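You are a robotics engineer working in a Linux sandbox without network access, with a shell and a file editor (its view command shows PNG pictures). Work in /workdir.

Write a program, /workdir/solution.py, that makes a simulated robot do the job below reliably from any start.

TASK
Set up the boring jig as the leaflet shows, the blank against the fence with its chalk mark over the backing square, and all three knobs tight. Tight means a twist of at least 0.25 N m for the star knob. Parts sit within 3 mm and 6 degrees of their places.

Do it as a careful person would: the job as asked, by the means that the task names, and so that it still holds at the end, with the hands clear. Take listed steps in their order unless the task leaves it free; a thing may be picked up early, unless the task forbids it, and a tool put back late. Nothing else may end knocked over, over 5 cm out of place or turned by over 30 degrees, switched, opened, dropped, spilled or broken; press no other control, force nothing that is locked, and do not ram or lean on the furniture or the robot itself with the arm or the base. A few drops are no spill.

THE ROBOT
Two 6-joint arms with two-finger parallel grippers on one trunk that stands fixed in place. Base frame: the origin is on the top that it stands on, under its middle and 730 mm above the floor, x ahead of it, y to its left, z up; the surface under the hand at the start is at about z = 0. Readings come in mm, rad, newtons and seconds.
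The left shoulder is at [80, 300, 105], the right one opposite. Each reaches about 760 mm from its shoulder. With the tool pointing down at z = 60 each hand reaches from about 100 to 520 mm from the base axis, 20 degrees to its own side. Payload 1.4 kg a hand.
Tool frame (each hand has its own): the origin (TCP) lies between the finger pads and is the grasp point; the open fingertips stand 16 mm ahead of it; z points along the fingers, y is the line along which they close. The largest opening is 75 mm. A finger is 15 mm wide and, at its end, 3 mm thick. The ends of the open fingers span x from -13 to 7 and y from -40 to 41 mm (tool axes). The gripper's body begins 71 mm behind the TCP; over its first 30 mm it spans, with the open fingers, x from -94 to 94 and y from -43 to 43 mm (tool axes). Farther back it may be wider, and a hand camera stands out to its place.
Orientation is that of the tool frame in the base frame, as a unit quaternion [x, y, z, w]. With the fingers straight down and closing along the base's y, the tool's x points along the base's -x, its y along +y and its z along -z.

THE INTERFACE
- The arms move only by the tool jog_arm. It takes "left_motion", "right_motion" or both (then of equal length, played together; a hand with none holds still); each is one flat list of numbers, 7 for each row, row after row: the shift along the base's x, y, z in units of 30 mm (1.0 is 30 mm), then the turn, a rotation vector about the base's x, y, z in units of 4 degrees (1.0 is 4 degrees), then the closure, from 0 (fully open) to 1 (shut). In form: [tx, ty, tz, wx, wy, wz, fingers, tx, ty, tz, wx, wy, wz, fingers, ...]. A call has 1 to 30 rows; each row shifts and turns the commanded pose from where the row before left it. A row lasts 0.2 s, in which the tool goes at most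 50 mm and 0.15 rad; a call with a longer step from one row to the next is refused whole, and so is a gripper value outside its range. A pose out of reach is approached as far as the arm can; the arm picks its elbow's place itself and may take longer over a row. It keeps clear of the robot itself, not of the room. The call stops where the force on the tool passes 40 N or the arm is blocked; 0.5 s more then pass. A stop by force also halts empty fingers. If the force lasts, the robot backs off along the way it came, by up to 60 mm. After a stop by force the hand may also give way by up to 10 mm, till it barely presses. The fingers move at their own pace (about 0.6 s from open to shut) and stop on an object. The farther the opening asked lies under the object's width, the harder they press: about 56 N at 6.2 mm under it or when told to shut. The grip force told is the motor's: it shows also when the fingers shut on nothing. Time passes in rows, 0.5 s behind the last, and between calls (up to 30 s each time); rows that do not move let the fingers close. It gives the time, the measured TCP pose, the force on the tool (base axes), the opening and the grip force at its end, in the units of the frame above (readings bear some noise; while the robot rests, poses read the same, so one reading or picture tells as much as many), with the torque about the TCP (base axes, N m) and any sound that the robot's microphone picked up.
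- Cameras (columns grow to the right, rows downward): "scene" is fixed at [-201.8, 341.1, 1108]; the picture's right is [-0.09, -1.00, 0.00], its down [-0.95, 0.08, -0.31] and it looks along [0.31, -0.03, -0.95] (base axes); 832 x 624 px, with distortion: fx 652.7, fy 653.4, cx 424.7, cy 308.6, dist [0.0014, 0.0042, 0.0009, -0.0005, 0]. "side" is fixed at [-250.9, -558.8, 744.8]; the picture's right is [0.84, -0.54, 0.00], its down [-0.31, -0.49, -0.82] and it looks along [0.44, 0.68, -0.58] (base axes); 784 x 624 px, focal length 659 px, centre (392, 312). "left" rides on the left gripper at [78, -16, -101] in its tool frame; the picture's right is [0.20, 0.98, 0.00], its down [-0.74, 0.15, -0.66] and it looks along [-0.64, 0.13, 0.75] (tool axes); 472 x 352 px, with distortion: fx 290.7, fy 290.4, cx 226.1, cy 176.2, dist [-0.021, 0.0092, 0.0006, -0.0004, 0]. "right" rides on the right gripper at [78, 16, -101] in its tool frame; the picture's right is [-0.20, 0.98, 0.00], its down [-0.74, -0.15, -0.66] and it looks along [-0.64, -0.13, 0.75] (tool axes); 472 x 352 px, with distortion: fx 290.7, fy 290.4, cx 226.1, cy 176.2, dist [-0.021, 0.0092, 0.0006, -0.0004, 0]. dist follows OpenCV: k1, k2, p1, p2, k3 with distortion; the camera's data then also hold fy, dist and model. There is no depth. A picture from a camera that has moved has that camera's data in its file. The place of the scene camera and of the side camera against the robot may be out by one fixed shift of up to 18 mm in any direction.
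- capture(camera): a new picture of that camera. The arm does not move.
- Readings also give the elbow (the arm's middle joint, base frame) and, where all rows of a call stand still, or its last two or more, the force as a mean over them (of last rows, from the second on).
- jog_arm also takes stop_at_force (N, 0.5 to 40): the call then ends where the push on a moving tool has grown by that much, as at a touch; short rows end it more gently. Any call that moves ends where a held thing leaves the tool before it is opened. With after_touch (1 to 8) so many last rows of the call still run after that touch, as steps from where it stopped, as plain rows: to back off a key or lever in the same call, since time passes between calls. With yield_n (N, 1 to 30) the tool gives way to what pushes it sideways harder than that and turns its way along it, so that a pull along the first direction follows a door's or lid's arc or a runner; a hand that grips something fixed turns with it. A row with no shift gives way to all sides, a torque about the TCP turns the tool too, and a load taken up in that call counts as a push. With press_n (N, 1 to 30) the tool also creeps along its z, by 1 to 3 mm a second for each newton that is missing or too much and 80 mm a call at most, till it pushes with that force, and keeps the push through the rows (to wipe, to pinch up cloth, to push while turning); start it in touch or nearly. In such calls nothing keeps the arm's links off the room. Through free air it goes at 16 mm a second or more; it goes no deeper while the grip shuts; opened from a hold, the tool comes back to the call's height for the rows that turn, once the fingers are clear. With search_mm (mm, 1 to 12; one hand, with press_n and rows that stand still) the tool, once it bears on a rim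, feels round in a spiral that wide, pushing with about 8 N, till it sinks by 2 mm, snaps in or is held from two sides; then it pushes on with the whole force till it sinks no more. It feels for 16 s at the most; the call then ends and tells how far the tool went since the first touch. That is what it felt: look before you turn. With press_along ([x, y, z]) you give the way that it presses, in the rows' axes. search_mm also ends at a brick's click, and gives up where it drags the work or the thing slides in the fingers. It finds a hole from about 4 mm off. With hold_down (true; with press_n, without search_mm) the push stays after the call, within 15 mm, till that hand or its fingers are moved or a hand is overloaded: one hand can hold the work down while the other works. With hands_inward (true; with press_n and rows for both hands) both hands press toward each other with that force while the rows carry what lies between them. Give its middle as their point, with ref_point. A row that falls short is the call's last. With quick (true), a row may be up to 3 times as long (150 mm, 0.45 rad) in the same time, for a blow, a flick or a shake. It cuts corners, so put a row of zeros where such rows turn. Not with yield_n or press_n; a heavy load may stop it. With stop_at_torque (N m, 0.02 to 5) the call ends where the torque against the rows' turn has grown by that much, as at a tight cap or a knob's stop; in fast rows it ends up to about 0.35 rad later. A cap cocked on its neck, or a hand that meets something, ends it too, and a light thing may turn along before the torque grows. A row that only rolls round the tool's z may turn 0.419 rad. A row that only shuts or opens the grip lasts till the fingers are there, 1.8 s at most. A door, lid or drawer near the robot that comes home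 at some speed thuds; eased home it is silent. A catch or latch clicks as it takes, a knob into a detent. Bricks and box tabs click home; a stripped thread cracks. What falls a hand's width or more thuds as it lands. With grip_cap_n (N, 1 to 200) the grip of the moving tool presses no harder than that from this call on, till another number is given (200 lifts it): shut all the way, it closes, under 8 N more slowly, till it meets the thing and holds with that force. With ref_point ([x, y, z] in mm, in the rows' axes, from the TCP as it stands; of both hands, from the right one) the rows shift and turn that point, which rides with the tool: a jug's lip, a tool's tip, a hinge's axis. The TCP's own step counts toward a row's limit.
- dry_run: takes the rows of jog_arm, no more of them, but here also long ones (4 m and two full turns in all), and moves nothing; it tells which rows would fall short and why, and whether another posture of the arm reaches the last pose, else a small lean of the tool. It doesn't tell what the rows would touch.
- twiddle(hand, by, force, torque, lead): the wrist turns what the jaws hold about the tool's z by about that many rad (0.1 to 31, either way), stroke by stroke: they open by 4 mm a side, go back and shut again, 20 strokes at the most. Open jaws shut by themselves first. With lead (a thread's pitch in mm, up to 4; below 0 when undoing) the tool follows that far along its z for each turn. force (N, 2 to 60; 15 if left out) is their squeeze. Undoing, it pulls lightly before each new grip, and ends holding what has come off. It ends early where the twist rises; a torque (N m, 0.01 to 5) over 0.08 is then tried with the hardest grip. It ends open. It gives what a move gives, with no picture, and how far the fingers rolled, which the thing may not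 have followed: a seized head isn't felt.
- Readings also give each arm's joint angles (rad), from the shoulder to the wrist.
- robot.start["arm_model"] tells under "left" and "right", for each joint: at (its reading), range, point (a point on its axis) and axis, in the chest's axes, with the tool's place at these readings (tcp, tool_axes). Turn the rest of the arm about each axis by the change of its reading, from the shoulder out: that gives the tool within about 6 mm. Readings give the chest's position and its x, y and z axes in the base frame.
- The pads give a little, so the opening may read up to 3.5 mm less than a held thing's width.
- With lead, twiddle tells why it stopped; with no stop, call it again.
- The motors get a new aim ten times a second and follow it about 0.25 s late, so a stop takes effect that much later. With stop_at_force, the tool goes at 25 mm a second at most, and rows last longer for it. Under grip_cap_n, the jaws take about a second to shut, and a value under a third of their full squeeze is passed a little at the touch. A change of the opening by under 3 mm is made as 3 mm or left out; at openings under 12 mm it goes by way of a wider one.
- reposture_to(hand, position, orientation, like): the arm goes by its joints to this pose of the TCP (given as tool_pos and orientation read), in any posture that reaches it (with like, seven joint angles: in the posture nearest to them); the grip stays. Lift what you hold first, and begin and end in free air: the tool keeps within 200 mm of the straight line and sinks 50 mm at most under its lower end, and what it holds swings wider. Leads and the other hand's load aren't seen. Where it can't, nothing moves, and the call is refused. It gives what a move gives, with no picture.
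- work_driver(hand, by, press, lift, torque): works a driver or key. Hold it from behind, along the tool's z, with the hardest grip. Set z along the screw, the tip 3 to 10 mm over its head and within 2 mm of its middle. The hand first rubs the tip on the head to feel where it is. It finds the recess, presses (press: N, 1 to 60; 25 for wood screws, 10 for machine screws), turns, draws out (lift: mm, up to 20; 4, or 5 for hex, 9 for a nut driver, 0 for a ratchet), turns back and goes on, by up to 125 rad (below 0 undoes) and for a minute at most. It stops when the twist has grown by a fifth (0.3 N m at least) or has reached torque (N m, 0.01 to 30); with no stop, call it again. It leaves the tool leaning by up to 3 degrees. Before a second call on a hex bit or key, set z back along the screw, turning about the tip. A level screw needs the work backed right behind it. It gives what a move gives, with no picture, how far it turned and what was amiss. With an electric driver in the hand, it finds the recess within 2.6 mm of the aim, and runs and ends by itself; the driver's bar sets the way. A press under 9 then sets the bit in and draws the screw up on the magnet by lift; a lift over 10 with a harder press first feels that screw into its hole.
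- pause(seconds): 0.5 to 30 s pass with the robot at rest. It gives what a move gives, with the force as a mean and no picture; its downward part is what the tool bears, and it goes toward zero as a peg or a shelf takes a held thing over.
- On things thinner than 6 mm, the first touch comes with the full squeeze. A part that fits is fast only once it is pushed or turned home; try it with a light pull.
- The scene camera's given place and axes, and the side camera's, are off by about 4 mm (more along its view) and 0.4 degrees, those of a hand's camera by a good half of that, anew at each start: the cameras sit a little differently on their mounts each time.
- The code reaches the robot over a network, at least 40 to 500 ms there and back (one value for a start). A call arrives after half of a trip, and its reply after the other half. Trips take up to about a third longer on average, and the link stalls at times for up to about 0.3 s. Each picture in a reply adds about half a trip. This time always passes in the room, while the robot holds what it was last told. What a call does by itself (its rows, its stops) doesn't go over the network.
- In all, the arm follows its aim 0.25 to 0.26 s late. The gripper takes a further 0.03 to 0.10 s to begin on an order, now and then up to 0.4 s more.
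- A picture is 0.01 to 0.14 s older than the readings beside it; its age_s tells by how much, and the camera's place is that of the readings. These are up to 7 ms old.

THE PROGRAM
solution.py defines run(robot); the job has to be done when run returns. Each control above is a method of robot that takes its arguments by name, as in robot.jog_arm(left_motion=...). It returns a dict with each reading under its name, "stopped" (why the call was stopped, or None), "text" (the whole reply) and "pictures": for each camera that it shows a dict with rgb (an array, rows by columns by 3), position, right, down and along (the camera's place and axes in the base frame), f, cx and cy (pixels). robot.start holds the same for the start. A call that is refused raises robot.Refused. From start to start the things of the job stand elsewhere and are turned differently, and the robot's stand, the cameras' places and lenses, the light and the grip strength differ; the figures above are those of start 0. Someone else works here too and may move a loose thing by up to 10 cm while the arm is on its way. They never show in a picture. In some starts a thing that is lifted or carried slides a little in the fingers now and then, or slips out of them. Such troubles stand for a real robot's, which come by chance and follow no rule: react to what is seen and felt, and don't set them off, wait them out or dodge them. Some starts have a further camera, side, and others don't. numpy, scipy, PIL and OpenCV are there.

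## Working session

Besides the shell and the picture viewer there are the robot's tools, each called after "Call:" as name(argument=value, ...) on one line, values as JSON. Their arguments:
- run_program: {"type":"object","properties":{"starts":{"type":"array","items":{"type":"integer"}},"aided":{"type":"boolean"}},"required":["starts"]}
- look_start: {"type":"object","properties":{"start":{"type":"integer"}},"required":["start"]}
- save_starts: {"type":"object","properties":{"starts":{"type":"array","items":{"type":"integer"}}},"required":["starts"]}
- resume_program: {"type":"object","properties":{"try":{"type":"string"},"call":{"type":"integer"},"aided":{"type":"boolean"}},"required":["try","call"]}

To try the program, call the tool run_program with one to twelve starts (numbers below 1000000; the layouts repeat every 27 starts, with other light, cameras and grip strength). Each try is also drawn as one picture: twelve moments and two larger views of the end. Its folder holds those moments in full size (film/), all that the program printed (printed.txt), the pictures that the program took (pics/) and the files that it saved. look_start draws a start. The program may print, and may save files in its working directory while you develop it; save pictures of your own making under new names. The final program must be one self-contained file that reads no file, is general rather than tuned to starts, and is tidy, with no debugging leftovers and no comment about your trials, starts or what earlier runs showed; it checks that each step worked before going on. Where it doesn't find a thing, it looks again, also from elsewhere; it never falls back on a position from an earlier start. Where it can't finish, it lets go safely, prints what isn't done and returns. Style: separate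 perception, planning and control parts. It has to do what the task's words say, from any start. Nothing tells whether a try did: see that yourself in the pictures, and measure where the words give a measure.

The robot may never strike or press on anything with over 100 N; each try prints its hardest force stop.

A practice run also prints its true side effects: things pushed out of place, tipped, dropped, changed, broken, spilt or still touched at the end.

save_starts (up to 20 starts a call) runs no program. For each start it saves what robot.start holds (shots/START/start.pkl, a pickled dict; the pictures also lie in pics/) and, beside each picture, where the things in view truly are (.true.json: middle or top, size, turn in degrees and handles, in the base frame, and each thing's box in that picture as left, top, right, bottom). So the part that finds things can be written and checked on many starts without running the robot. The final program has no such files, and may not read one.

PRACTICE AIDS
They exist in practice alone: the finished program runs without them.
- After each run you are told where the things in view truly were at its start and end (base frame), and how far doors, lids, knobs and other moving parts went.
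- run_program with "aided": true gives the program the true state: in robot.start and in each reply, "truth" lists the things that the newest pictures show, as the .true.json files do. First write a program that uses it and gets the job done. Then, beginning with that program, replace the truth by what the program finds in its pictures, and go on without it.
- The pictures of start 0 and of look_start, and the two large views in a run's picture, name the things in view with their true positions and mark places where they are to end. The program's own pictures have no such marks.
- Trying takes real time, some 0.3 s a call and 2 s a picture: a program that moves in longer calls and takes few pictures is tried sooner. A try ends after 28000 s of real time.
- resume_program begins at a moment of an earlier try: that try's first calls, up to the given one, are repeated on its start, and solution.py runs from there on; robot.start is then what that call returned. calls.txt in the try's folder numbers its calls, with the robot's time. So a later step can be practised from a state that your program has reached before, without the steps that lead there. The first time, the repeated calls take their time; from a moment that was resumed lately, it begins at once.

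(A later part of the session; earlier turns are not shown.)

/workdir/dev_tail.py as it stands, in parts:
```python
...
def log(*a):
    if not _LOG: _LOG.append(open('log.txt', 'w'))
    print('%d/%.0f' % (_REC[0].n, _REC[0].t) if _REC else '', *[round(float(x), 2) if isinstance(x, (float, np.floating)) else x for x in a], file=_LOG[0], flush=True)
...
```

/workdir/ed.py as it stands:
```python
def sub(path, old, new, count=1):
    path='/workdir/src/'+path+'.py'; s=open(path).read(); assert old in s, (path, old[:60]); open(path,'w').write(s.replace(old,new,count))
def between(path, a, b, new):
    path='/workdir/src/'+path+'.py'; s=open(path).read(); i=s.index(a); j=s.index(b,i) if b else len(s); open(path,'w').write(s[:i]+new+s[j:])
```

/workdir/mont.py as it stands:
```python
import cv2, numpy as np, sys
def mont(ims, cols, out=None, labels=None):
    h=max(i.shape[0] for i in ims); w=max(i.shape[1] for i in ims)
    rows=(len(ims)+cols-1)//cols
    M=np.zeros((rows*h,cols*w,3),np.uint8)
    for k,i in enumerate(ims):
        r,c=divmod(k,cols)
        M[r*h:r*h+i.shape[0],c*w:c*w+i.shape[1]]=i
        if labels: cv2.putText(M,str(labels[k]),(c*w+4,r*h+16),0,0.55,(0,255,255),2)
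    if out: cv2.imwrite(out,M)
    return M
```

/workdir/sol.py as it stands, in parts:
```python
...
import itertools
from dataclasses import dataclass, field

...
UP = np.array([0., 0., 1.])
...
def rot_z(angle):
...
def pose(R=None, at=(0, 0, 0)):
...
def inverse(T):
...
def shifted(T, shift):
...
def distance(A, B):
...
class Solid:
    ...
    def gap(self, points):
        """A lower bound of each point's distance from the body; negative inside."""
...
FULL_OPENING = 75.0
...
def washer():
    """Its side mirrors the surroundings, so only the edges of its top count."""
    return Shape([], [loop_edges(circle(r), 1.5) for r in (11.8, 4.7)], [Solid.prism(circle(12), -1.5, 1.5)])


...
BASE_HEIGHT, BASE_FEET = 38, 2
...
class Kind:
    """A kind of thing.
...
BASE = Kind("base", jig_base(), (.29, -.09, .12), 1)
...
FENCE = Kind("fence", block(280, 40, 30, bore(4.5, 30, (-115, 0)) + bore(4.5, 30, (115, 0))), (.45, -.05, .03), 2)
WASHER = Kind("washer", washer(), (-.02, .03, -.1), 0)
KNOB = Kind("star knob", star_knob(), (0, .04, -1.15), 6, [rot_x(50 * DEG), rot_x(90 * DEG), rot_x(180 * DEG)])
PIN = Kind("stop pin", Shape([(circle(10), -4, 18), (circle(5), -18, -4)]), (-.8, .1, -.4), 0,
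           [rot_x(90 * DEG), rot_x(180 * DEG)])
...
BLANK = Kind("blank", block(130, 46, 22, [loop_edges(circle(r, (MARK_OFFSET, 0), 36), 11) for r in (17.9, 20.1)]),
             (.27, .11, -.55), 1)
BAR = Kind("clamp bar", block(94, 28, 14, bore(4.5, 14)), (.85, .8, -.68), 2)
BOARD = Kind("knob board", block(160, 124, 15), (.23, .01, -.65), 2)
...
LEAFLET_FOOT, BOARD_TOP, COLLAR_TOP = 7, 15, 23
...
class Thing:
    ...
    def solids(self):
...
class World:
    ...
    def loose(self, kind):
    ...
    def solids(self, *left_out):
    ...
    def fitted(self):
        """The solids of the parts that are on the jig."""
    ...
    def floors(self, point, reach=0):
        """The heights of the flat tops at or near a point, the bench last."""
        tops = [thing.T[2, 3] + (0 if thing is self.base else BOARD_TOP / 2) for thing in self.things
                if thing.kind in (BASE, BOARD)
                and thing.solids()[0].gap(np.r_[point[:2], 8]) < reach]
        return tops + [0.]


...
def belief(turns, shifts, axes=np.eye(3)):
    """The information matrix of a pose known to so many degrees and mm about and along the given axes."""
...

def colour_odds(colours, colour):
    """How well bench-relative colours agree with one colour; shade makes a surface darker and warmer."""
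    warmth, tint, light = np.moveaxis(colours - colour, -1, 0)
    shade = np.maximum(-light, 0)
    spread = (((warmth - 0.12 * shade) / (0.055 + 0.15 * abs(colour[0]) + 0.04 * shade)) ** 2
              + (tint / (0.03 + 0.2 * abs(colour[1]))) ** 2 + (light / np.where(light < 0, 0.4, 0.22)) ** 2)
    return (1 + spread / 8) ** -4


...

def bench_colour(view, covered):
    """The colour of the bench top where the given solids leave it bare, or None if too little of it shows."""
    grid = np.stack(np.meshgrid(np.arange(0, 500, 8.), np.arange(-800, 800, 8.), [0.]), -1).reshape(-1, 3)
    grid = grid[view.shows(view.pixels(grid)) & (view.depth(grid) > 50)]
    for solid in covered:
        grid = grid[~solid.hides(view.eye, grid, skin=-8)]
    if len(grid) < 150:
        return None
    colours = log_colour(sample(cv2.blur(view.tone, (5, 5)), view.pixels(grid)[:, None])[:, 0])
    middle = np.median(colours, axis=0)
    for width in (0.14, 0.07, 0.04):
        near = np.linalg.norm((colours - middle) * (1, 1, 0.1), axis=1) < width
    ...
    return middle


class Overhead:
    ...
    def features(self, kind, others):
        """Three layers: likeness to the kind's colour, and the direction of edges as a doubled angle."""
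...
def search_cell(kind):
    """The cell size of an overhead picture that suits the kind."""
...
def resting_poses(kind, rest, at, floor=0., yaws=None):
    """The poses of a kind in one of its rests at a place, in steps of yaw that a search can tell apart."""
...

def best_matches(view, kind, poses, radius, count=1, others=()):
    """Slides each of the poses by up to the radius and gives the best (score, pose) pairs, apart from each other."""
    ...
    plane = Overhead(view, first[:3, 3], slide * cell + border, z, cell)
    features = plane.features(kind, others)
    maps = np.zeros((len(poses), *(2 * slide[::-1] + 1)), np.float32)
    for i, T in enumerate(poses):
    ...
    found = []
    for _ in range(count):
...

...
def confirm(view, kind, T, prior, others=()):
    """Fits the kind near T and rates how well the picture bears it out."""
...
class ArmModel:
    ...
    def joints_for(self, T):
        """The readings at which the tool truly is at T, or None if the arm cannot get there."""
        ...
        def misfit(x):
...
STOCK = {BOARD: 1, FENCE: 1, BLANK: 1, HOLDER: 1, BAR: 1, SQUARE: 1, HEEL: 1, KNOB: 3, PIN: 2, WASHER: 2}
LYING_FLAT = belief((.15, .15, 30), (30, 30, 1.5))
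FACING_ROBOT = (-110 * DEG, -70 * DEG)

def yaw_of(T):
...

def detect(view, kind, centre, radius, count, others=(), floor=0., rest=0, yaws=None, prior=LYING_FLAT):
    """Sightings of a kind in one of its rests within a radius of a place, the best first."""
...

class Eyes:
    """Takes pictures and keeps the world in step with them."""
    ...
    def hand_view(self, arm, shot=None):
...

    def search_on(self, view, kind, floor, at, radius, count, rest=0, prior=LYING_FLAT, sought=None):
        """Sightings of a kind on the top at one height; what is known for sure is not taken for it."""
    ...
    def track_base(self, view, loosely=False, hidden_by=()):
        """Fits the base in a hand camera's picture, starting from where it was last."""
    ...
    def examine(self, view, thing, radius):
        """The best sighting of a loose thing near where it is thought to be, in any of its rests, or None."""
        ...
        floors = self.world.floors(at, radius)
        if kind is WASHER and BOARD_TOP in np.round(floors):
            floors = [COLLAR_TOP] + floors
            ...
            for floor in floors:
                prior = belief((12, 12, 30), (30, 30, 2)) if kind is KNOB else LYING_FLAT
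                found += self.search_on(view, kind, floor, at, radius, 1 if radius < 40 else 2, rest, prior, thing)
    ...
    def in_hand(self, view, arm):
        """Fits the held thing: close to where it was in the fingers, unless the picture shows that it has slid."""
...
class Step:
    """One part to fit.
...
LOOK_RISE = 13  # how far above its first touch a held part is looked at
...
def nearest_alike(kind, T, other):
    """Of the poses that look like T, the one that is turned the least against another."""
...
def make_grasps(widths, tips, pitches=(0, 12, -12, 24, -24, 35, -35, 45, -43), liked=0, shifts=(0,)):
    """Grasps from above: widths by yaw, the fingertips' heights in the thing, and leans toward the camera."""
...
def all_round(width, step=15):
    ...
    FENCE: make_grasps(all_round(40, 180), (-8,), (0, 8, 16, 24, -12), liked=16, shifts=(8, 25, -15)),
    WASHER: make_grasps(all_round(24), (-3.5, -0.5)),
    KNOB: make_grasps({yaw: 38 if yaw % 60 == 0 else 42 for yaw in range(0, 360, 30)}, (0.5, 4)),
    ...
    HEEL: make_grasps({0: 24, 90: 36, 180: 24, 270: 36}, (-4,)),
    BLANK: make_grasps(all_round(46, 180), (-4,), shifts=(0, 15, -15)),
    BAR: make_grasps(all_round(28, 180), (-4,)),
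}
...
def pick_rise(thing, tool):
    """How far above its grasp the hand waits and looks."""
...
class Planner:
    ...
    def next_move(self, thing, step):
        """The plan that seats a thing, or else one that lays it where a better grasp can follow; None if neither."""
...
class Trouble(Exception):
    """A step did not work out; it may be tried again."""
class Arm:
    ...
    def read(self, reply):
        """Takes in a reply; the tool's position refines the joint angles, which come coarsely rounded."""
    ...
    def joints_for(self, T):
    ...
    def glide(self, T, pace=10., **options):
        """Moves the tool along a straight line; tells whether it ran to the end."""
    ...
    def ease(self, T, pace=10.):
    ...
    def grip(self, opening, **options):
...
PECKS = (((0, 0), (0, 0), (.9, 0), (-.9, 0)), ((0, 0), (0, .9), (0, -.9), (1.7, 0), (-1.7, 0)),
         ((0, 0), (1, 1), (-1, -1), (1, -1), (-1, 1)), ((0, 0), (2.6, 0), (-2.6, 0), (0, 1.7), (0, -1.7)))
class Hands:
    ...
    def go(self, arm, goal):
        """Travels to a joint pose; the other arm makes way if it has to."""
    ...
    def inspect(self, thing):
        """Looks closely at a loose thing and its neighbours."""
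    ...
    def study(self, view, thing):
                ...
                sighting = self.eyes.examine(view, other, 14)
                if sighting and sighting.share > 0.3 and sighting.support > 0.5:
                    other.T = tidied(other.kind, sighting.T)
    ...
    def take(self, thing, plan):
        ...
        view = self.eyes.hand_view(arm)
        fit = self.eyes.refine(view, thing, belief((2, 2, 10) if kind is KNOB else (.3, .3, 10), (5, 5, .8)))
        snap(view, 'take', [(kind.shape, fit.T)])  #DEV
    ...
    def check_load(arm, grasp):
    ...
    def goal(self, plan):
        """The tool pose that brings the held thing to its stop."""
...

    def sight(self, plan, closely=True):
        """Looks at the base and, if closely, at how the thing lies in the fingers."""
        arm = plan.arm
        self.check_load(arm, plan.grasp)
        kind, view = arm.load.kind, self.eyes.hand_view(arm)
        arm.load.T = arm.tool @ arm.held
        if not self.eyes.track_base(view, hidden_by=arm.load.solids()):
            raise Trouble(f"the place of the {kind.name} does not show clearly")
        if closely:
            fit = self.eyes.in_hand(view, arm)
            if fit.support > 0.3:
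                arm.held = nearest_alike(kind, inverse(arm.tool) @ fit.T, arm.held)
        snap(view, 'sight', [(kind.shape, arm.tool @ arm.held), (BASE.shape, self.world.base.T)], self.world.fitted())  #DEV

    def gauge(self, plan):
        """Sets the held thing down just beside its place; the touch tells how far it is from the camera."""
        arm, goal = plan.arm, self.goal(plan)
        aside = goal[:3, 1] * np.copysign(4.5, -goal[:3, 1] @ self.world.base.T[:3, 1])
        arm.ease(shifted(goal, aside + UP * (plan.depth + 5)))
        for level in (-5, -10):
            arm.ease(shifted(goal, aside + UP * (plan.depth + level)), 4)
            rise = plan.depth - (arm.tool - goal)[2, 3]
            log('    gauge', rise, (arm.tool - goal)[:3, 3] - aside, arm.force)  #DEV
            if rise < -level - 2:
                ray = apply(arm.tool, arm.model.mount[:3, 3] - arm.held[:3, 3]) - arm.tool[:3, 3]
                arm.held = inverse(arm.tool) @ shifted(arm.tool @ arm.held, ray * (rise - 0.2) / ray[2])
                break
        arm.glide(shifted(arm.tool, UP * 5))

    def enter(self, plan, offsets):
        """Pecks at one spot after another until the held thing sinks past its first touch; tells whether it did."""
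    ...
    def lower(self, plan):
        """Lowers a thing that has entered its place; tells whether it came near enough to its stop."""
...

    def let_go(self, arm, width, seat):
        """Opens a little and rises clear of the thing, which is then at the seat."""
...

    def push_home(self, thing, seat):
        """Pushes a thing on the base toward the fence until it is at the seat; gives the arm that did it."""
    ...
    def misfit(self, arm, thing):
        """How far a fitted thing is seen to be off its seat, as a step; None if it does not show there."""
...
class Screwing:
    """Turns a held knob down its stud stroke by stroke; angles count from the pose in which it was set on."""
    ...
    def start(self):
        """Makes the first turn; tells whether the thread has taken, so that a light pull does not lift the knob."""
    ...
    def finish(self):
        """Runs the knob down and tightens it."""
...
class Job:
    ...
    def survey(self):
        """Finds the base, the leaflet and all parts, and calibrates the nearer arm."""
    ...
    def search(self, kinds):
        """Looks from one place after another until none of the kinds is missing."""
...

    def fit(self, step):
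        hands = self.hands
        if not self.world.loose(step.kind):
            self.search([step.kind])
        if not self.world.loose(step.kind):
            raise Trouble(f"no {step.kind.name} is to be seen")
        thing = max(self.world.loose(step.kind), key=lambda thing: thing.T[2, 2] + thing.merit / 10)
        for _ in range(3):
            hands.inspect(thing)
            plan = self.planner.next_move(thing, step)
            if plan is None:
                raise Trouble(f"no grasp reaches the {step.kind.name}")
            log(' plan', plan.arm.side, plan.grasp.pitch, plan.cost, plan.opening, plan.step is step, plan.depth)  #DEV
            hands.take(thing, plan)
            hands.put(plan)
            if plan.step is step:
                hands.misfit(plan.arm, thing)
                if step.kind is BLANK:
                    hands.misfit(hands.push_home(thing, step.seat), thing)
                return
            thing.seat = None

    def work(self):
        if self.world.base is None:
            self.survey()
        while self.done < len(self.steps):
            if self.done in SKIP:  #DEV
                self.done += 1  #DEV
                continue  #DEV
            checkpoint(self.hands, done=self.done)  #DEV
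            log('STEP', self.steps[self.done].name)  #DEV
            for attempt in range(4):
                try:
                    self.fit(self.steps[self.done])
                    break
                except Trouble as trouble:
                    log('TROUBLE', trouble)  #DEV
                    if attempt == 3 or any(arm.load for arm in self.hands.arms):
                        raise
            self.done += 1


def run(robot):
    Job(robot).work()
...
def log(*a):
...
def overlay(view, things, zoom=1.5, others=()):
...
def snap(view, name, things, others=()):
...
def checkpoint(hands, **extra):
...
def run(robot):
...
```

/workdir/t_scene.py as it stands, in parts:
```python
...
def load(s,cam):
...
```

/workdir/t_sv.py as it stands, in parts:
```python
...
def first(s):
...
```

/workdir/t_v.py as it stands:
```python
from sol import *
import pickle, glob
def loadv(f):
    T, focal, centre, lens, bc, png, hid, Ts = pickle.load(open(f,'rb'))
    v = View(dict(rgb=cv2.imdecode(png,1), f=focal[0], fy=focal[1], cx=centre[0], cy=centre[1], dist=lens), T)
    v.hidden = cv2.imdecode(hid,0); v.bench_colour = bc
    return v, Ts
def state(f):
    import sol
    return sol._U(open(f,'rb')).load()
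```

```bash
cd /workdir; python3 - <<'E'
from ed import *
sub('3_things','for r in (11.8, 4.7)]','for r in (12.1, 4.35)]')
sub('3_things','Kind("washer", washer(), (-.02, .03, -.1), 0)','Kind("washer", washer(), (-.11, .045, -.1), 0)')
between('5_search','def colour_odds','def bench_colour','''def colour_odds(colours, colour, gloss=0.22):
    """How well bench-relative colours agree with one colour; shade makes a surface darker and warmer."""
    warmth, tint, light = np.moveaxis(colours - colour, -1, 0)
    shade = np.maximum(-light, 0)
    spread = (((warmth - 0.12 * shade) / (0.055 + 0.15 * abs(colour[0]) + 0.04 * shade)) ** 2
              + (tint / (0.03 + 0.2 * abs(colour[1]))) ** 2 + (light / np.where(light < 0, 0.4, gloss)) ** 2)
    return (1 + spread / 8) ** -4


def likeness(colours, kind):
    """From 0 to 1: how sure it is that bench-relative colours belong to the kind."""
    odds = colour_odds(colours, kind.colour, 0.7 if kind is WASHER else 0.22)
    return odds / (odds + colour_odds(colours, (0, 0, 0)) + 0.06)


''')
sub('5_search','def best_matches(view, kind, poses, radius, count=1, others=()):','def best_matches(view, kind, poses, radius, count=1, others=(), by_colour=1.):')
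sub('5_search','    features = plane.features(kind, others)\n','    features = plane.features(kind, others) * np.float32([by_colour, 1, 1])\n')
between('7_eyes','LYING_FLAT =','FACING_ROBOT','')
between('7_eyes','def detect(','class Eyes','''def resting(kind, leeway=30):
    """The prior of a thing at rest; a small thing's size in a picture tells its height too poorly to count."""
    return belief((.15, .15, leeway), (leeway, leeway, 1.5 if kind.shape.radius > 45 else 0.1))


def detect(view, kind, centre, radius, count, others=(), floor=0., rest=0, yaws=None, prior=None):
    """Sightings of a kind in one of its rests within a radius of a place, the best first."""
    found = []
    rest, prior = kind.rests[rest], resting(kind) if prior is None else prior
    for score, T in best_matches(view, kind, resting_poses(kind, rest, centre, floor, yaws), radius, count, others):
        if score > 0.25:
            near = (yaw_of(T) - 0.12, yaw_of(T) + 0.12) if kind.shape.radius > 40 and kind is not BLANK else yaws
            poses = resting_poses(kind, rest, T[:3, 3], floor, near)
            starts = [best_matches(view, kind, poses, 4 * search_cell(kind) + 6, 1, others, by_colour)[0][1]
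                      for by_colour in (1., 0.15)]  # a shadow can pass for a part of the thing by its colour
            starts = starts if np.abs(starts[0] - starts[1]).max() > 1e-6 else starts[:1]
            found.append(max((confirm(view, kind, T, prior, others) for T in starts), key=lambda seen: seen.merit))
    return sorted(found, key=lambda sighting: -sighting.merit)


''')
sub('7_eyes','rest=0, prior=LYING_FLAT, sought=None','rest=0, prior=None, sought=None')
sub('7_eyes','if kind is KNOB else LYING_FLAT','if kind is KNOB else None')
sub('A_skills','belief((2, 2, 10) if kind is KNOB else (.3, .3, 10), (5, 5, .8)))','belief((2, 2, 10), (5, 5, .5)) if kind is KNOB else resting(kind, 8))')
sub('8_planning','make_grasps(all_round(24), (-3.5, -0.5))','make_grasps(all_round(24), (-5, -2.5))')
E
grep -n LYING_FLAT src/*; python3 build.py offline
cat > t_w3.py <<'E'
from t_v import *
import re
for s in (24,12,3,1,8,9,11,25):
    r='runs/021_start%d/'%s
    L=open(r+'log.txt').read(); n0=int(re.search(r'(\d+)/\d+ STEP left washer',L).group(1))
    k=0
    for f in sorted(glob.glob(r+'v_*')):
        n=int(f.split('v_')[1][:4])
        if n<=n0 or not('take' in f or 'inspect' in f): continue
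        k+=1
        if k>3: break
        h=state(r+'state_%04d.pkl'%n0)['hands']; w=h.world
        v,Ts=loadv(f); W=min(w.loose(WASHER),key=lambda t:distance(t.T,Ts[0])); B=w.loose(BOARD)[0]
        out=[]
        for t in (W,B):
            x=h.eyes.examine(v,t,16)
            out.append('none' if x is None else '%.2f %.2f %.2f %s'%(x.merit,x.support,x.contrast,(x.T-t.T)[:3,3].round(1)))
        print(s,n,f.split('_')[-1][:4],*out,sep=' | ')
E
sed -i 's/^    if not _LOG: _LOG.append/    if not _REC and "LOUD" not in os.environ: return\n    if not _LOG: _LOG.append/' dev_tail.py; python3 build.py offline; python3 t_w3.py
```

```text
2279 lines
2280 lines
24 | 75 | insp | 0.83 0.74 0.43 [-0.5  1.2  0. ] | none
24 | 78 | take | 1.03 0.69 0.57 [ 0.4 -0.1  0. ] | none
24 | 89 | insp | 1.02 0.80 0.49 [ 0.5  0.3 -0. ] | none
12 | 86 | insp | none | 1.04 0.66 0.61 [-1.3  0.2  1.2]
12 | 88 | insp | none | 0.60 0.44 0.52 [-3.2 -0.2  2.2]
12 | 93 | insp | none | 0.99 0.63 0.61 [-0.8  0.1  1.4]
3 | 77 | insp | 0.82 0.80 0.39 [ 0.5 -0.1 -0. ] | none
3 | 80 | insp | 0.94 0.75 0.48 [-1.2  1.4 -0. ] | none
3 | 80 | take | 0.94 0.75 0.48 [-1.2  1.4 -0. ] | none
1 | 92 | insp | 1.05 0.73 0.55 [-1.4  1.7 -0.1] | none
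1 | 94 | take | 0.77 0.65 0.45 [-0.4  1.1 -0.1] | none
1 | 103 | insp | 1.04 0.70 0.57 [-1.3  2.1 -0.1] | none
8 | 108 | insp | 1.04 0.69 0.58 [-0.8  1.  -0.1] | 0.61 0.47 0.50 [-5.   3.2  3.1]
8 | 110 | take | 0.88 0.77 0.44 [ 0.4  0.6 -0.1] | none
8 | 120 | insp | 1.01 0.72 0.54 [-0.2  1.7 -0.1] | 0.65 0.54 0.46 [ 0.5  4.5 -1.6]
9 | 125 | insp | 0.85 0.62 0.53 [-0.8  0.9 -0. ] | 0.47 0.43 0.41 [-4.5  1.5 -2. ]
9 | 127 | take | 0.78 0.70 0.43 [ 0.2 -0.  -0. ] | none
9 | 136 | insp | 0.99 0.68 0.56 [-0.7  0.7 -0. ] | 0.55 0.47 0.46 [-5.3  3.7  1.7]
11 | 78 | insp | none | none
11 | 80 | insp | 0.57 0.43 0.51 [ 2.   3.5 -7.4] | 0.93 0.54 0.67 [-0.1  0.8  0.1]
11 | 84 | insp | none | 0.89 0.55 0.63 [-0.9 -0.1  1.1]
25 | 85 | insp | none | 0.75 0.59 0.49 [-1.2 -2.3 -1.7]
25 | 87 | insp | none | 0.61 0.49 0.47 [-2.6 -2.9  0. ]
25 | 92 | insp | 0.61 0.45 0.51 [ 2.1  0.7 -9.1] | 0.72 0.57 0.48 [-0.7 -2.7 -2. ]
```

```bash
cd /workdir; python3 - <<'E'
from ed import *
between('3_things','        tops = [thing.T[2, 3] + (0 if',None,'''        tops = [BASE_HEIGHT if thing is self.base else BOARD_TOP for thing in self.things
                if thing.kind in (BASE, BOARD) and thing.solids()[0].gap(np.r_[point[:2], 8]) < reach]
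        return tops + [0]
''')
sub('7_eyes','BOARD_TOP in np.round(floors)','BOARD_TOP in floors')
E
python3 build.py offline; python3 t_w3.py
cat > t_b.py <<'E'
from t_v import *
from mont import mont
import re
ims=[]
for s,n in ((24,75),(24,89),(3,77),(1,92),(8,108),(9,127)):
    r='runs/021_start%d/'%s
    L=open(r+'log.txt').read(); n0=int(re.search(r'(\d+)/\d+ STEP left washer',L).group(1))
    h=state(r+'state_%04d.pkl'%n0)['hands']; B=h.world.loose(BOARD)[0].T
    v,Ts=loadv(glob.glob(r+'v_%04d*'%n)[0])
    x=detect(v, BOARD, B[:3,3], 16, 1)[0]; y=confirm(v,BOARD,B,resting(BOARD))
    print(s,n,B[2,3],x.support,y.support,y.merit,(y.T-B)[:3,3])
    ims.append(overlay(v,[(BOARD.shape,x.T),(BOARD.shape,B)],2.)[0:500,100:940])
mont(ims,2,'v/a.png',['']*6)
E
python3 t_b.py
```

```text
2279 lines
24 | 75 | insp | 0.83 0.74 0.43 [-0.5  1.2  0. ] | none
24 | 78 | take | 1.03 0.69 0.57 [ 0.4 -0.1  0. ] | none
24 | 89 | insp | 1.02 0.80 0.49 [ 0.5  0.3 -0. ] | none
12 | 86 | insp | 0.94 0.70 0.52 [-0.   0.9 -0.1] | 1.04 0.66 0.61 [-1.3  0.2  1.2]
12 | 88 | insp | 0.98 0.70 0.54 [0.1 0.6 0. ] | 0.60 0.44 0.52 [-3.2 -0.2  2.2]
12 | 93 | insp | 0.92 0.68 0.52 [ 0.4  0.9 -0.1] | 0.99 0.63 0.61 [-0.8  0.1  1.4]
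3 | 77 | insp | 0.82 0.80 0.39 [ 0.5 -0.1 -0. ] | none
3 | 80 | insp | 0.94 0.75 0.48 [-1.2  1.4 -0. ] | none
3 | 80 | take | 0.94 0.75 0.48 [-1.2  1.4 -0. ] | none
1 | 92 | insp | 1.05 0.73 0.55 [-1.4  1.7 -0.1] | none
1 | 94 | take | 0.77 0.65 0.45 [-0.4  1.1 -0.1] | none
1 | 103 | insp | 1.04 0.70 0.57 [-1.3  2.1 -0.1] | none
8 | 108 | insp | 1.04 0.69 0.58 [-0.8  1.  -0.1] | 0.61 0.47 0.50 [-5.   3.2  3.1]
8 | 110 | take | 0.88 0.77 0.44 [ 0.4  0.6 -0.1] | none
8 | 120 | insp | 1.01 0.72 0.54 [-0.2  1.7 -0.1] | 0.65 0.54 0.46 [ 0.5  4.5 -1.6]
9 | 125 | insp | 0.85 0.62 0.53 [-0.8  0.9 -0. ] | 0.47 0.43 0.41 [-4.5  1.5 -2. ]
9 | 127 | take | 0.78 0.70 0.43 [ 0.2 -0.  -0. ] | none
9 | 136 | insp | 0.99 0.68 0.56 [-0.7  0.7 -0. ] | 0.55 0.47 0.46 [-5.3  3.7  1.7]
11 | 78 | insp | 0.77 0.55 0.53 [-0.3  0.5  0. ] | none
11 | 80 | insp | 0.76 0.53 0.55 [0.1 0.5 0. ] | 0.93 0.54 0.67 [-0.1  0.8  0.1]
11 | 84 | insp | 0.78 0.53 0.56 [0.3 0.2 0. ] | 0.89 0.55 0.63 [-0.9 -0.1  1.1]
25 | 85 | insp | 0.95 0.70 0.53 [-0.9 -1.1 -0.1] | 0.75 0.59 0.49 [-1.2 -2.3 -1.7]
25 | 87 | insp | 1.05 0.72 0.56 [ 0.1 -1.2 -0.1] | 0.61 0.49 0.47 [-2.6 -2.9  0. ]
25 | 92 | insp | 1.00 0.71 0.54 [-0.4 -1.6 -0.1] | 0.72 0.57 0.48 [-0.7 -2.7 -2. ]
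24 75 7.557946515555607 0.1374119510356419 0.45502616214067715 0.4170083523435775 [0.05 0.44 0.49]
24 89 7.557946515555607 0.22577735197302806 0.6802797368696375 1.1029241666153988 [ 1.33 -0.04 -1.22]
3 77 7.630173168729851 0.18121571390740904 0.41881881201005505 0.3439609152666952 [-0.11 -0.76 -2.05]
1 92 7.095786208839084 0.33067089614488554 0.3529779892201599 0.4664210836713266 [-0.54  1.3  -2.79]
8 108 7.606206266719016 0.4652905479544283 0.5576523950801393 0.707564370784643 [ 1.51  0.89 -3.87]
9 127 7.8453878517782485 0.31216540960097056 0.43658522707942327 0.5246604398347847 [-0.82 -1.36 -2.21]
```

View /workdir/v/a.png

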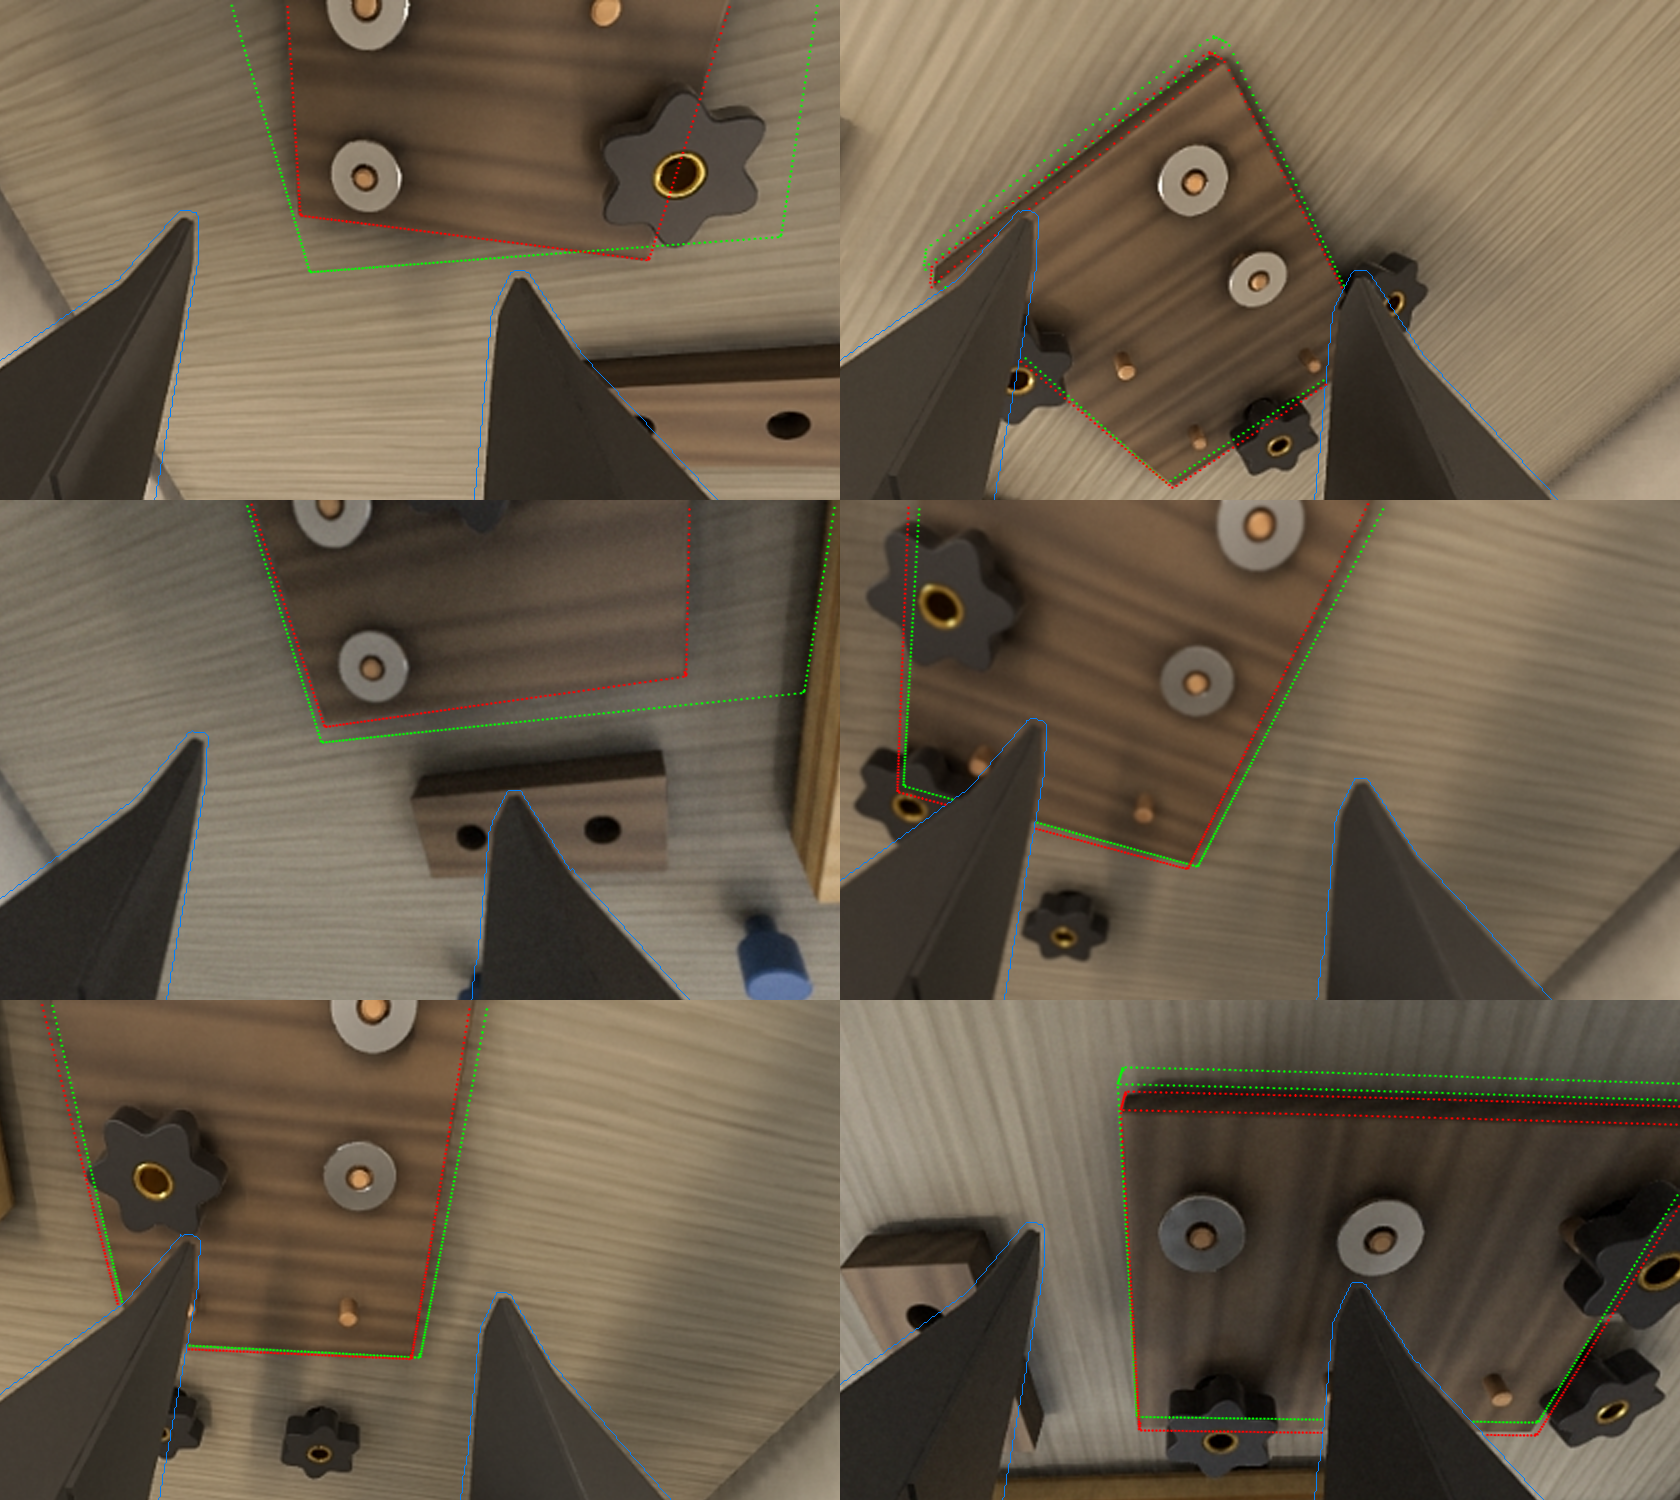

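```bash
cd /workdir; python3 - <<'E'
from ed import *
sub('7_eyes','''        found = []
        for rest in range(len(kind.rests)):
            for floor in floors:
                prior = belief((12, 12, 30), (30, 30, 2)) if kind is KNOB else None
''','''        prior = belief((12, 12, 30), (30, 30, 2)) if kind is KNOB else resting(kind)
        found = [confirm(view, kind, thing.T, prior)] if kind.shape.radius > 45 and kind is not BLANK else []
        for rest in range(len(kind.rests)):
            for floor in floors:
''')
sub('A_skills','sighting.share > 0.3 and sighting.support > 0.5:','sighting.share > 0.3 and sighting.support > 0.56:')
sub('8_planning','shifts=(0, 15, -15)),\n    BAR','shifts=(-15, 0, 15)),\n    BAR')
between('A_skills','    def sight(self','    def gauge(','''    def sight(self, plan, closely=True):
        """Looks at the base and, if closely, at how the thing lies in the fingers."""
        arm = plan.arm
        self.check_load(arm, plan.grasp)
        kind, view = arm.load.kind, self.eyes.hand_view(arm)
        arm.load.T = arm.tool @ arm.held
        if plan.step.touch and not any(self.eyes.track_base(view, loosely, arm.load.solids()) for loosely in (False, True)):
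            snap(view, 'lost', [(kind.shape, arm.tool @ arm.held), (BASE.shape, self.world.base.T)], self.world.fitted())  #DEV
            raise Trouble(f"the place of the {kind.name} does not show clearly")
        if closely:
            fit = self.eyes.in_hand(view, arm)
            if fit.support > 0.3:
                arm.held = nearest_alike(kind, inverse(arm.tool) @ fit.T, arm.held)
        snap(view, 'sight', [(kind.shape, arm.tool @ arm.held), (BASE.shape, self.world.base.T)], self.world.fitted())  #DEV

    def hover(self, plan):
        """Brings the held thing over its place and looks, anew if the place turns out to be elsewhere."""
        arm = plan.arm
        for _ in range(3):
            above = shifted(self.goal(plan), UP * (plan.depth + LOOK_RISE))
            if distance(arm.tool, above) > 8:
                self.go(arm, arm.joints_for(above))
            checkpoint(self, plan=plan)  #DEV
            self.sight(plan)
            if distance(self.goal(plan), shifted(above, -UP * (plan.depth + LOOK_RISE))) < 14:
                return
        raise Trouble(f"the place of the {arm.load.kind.name} does not stay put")

''')
between('A_skills','    def let_go(','    def push_home(','''    def let_go(self, arm, width, seat=None):
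        """Opens a little and rises clear of the thing, which is then at the seat or else loose."""
        thing, arm.load = arm.load, None
        thing.T, thing.seat = arm.tool @ arm.held if seat is None else self.world.base.T @ seat, seat
        self.world.things.append(thing)
        arm.glide(shifted(arm.tool, UP * 0.5))
        arm.grip(width + 7)
        arm.glide(shifted(arm.tool, UP * pick_rise(thing, arm.tool)))
        arm.grip(FULL_OPENING)

    def lay_down(self, plan):
        """Sets the held thing down loose at the plan's stop."""
        self.hover(plan)
        self.lower(plan)
        self.let_go(plan.arm, plan.grasp.width)

    def put(self, plan):
        """Brings the held thing to its stop, screws it on if it is a knob, and lets go."""
        arm, step, kind = plan.arm, plan.step, plan.step.kind
        seat = shifted(plan.stop, UP * (step.seat - plan.stop)[2, 3])
        for offsets in PECKS:
            self.hover(plan)
            if kind.shape.radius < 60:
                self.gauge(plan)
            if self.enter(plan, offsets) and self.lower(plan):
                self.check_load(arm, plan.grasp)
                if kind is not KNOB:
                    if kind is PIN:  # pushed outward, the pins leave the blank the most room
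                        arm.ease(shifted(self.goal(plan), self.world.base.T[:3, 0] * 2.5 * np.sign(seat[0, 3])))
                    return self.let_go(arm, plan.grasp.width, seat)
                screwing = Screwing(plan, self.goal(plan), self.world.base.T @ plan.stop, self.planner)
                if screwing.start():
                    screwing.finish()
                    return self.let_go(arm, 46, seat @ pose(rot_z(screwing.angle)))
            arm.ease(shifted(arm.tool, UP * (plan.depth + LOOK_RISE - (arm.tool - self.goal(plan))[2, 3])))
        raise Trouble(f"the {kind.name} does not go into its place")

''')
between('B_job','    def fit(self, step):','def run(','''    def fit(self, step):
        """Takes a part to its seat, by way of a stopover if one grasp does not do."""
        hands = self.hands
        if not self.world.loose(step.kind):
            self.search([step.kind])
        if not self.world.loose(step.kind):
            raise Trouble(f"no {step.kind.name} is to be seen")
        thing = max(self.world.loose(step.kind), key=lambda thing: thing.T[2, 2] + thing.merit / 10)
        for _ in range(3):
            hands.inspect(thing)
            plan = self.planner.next_move(thing, step)
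            if plan is None:
                raise Trouble(f"no grasp reaches the {step.kind.name}")
            log(' plan', plan.arm.side, plan.grasp.pitch, plan.cost, plan.opening, plan.step is step, plan.depth, plan.stop[:3, 3])  #DEV
            hands.take(thing, plan)
            origin = inverse(self.world.base.T) @ thing.T
            try:
                hands.put(plan) if plan.step is step else hands.lay_down(plan)
            except Trouble as trouble:
                log('TROUBLE', trouble)  #DEV
                if plan.arm.load:
                    hands.lay_down(replace(plan, step=Step(step.kind, origin, 0), stop=origin))
                raise
            if plan.step is step:
                hands.misfit(plan.arm, thing)
                if step.kind is BLANK:
                    hands.misfit(hands.push_home(thing, step.seat), thing)
                return

    def work(self):
        if self.world.base is None:
            self.survey()
        while self.done < len(self.steps):
            if self.done in (SKIP(self) if callable(SKIP) else SKIP):  #DEV
                self.done += 1  #DEV
                continue  #DEV
            checkpoint(self.hands, done=self.done)  #DEV
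            log('STEP', self.steps[self.done].name)  #DEV
            for attempt in range(4):
                try:
                    self.fit(self.steps[self.done])
                    break
                except Trouble as trouble:
                    log('TROUBLE', trouble)  #DEV
                    if any(arm.load for arm in self.hands.arms):
                        raise
            self.done += 1


''')
sub('0_head','dataclass, field','dataclass, field, replace')
E
python3 build.py 'SKIP=lambda job: (2,3,4,5) if job.__dict__.setdefault("half", int(job.world.loose(LEAFLET)[0].T[1,3]/3)%2) else (6,7,8,9,10,11)'
```

```text
2305 lines
```

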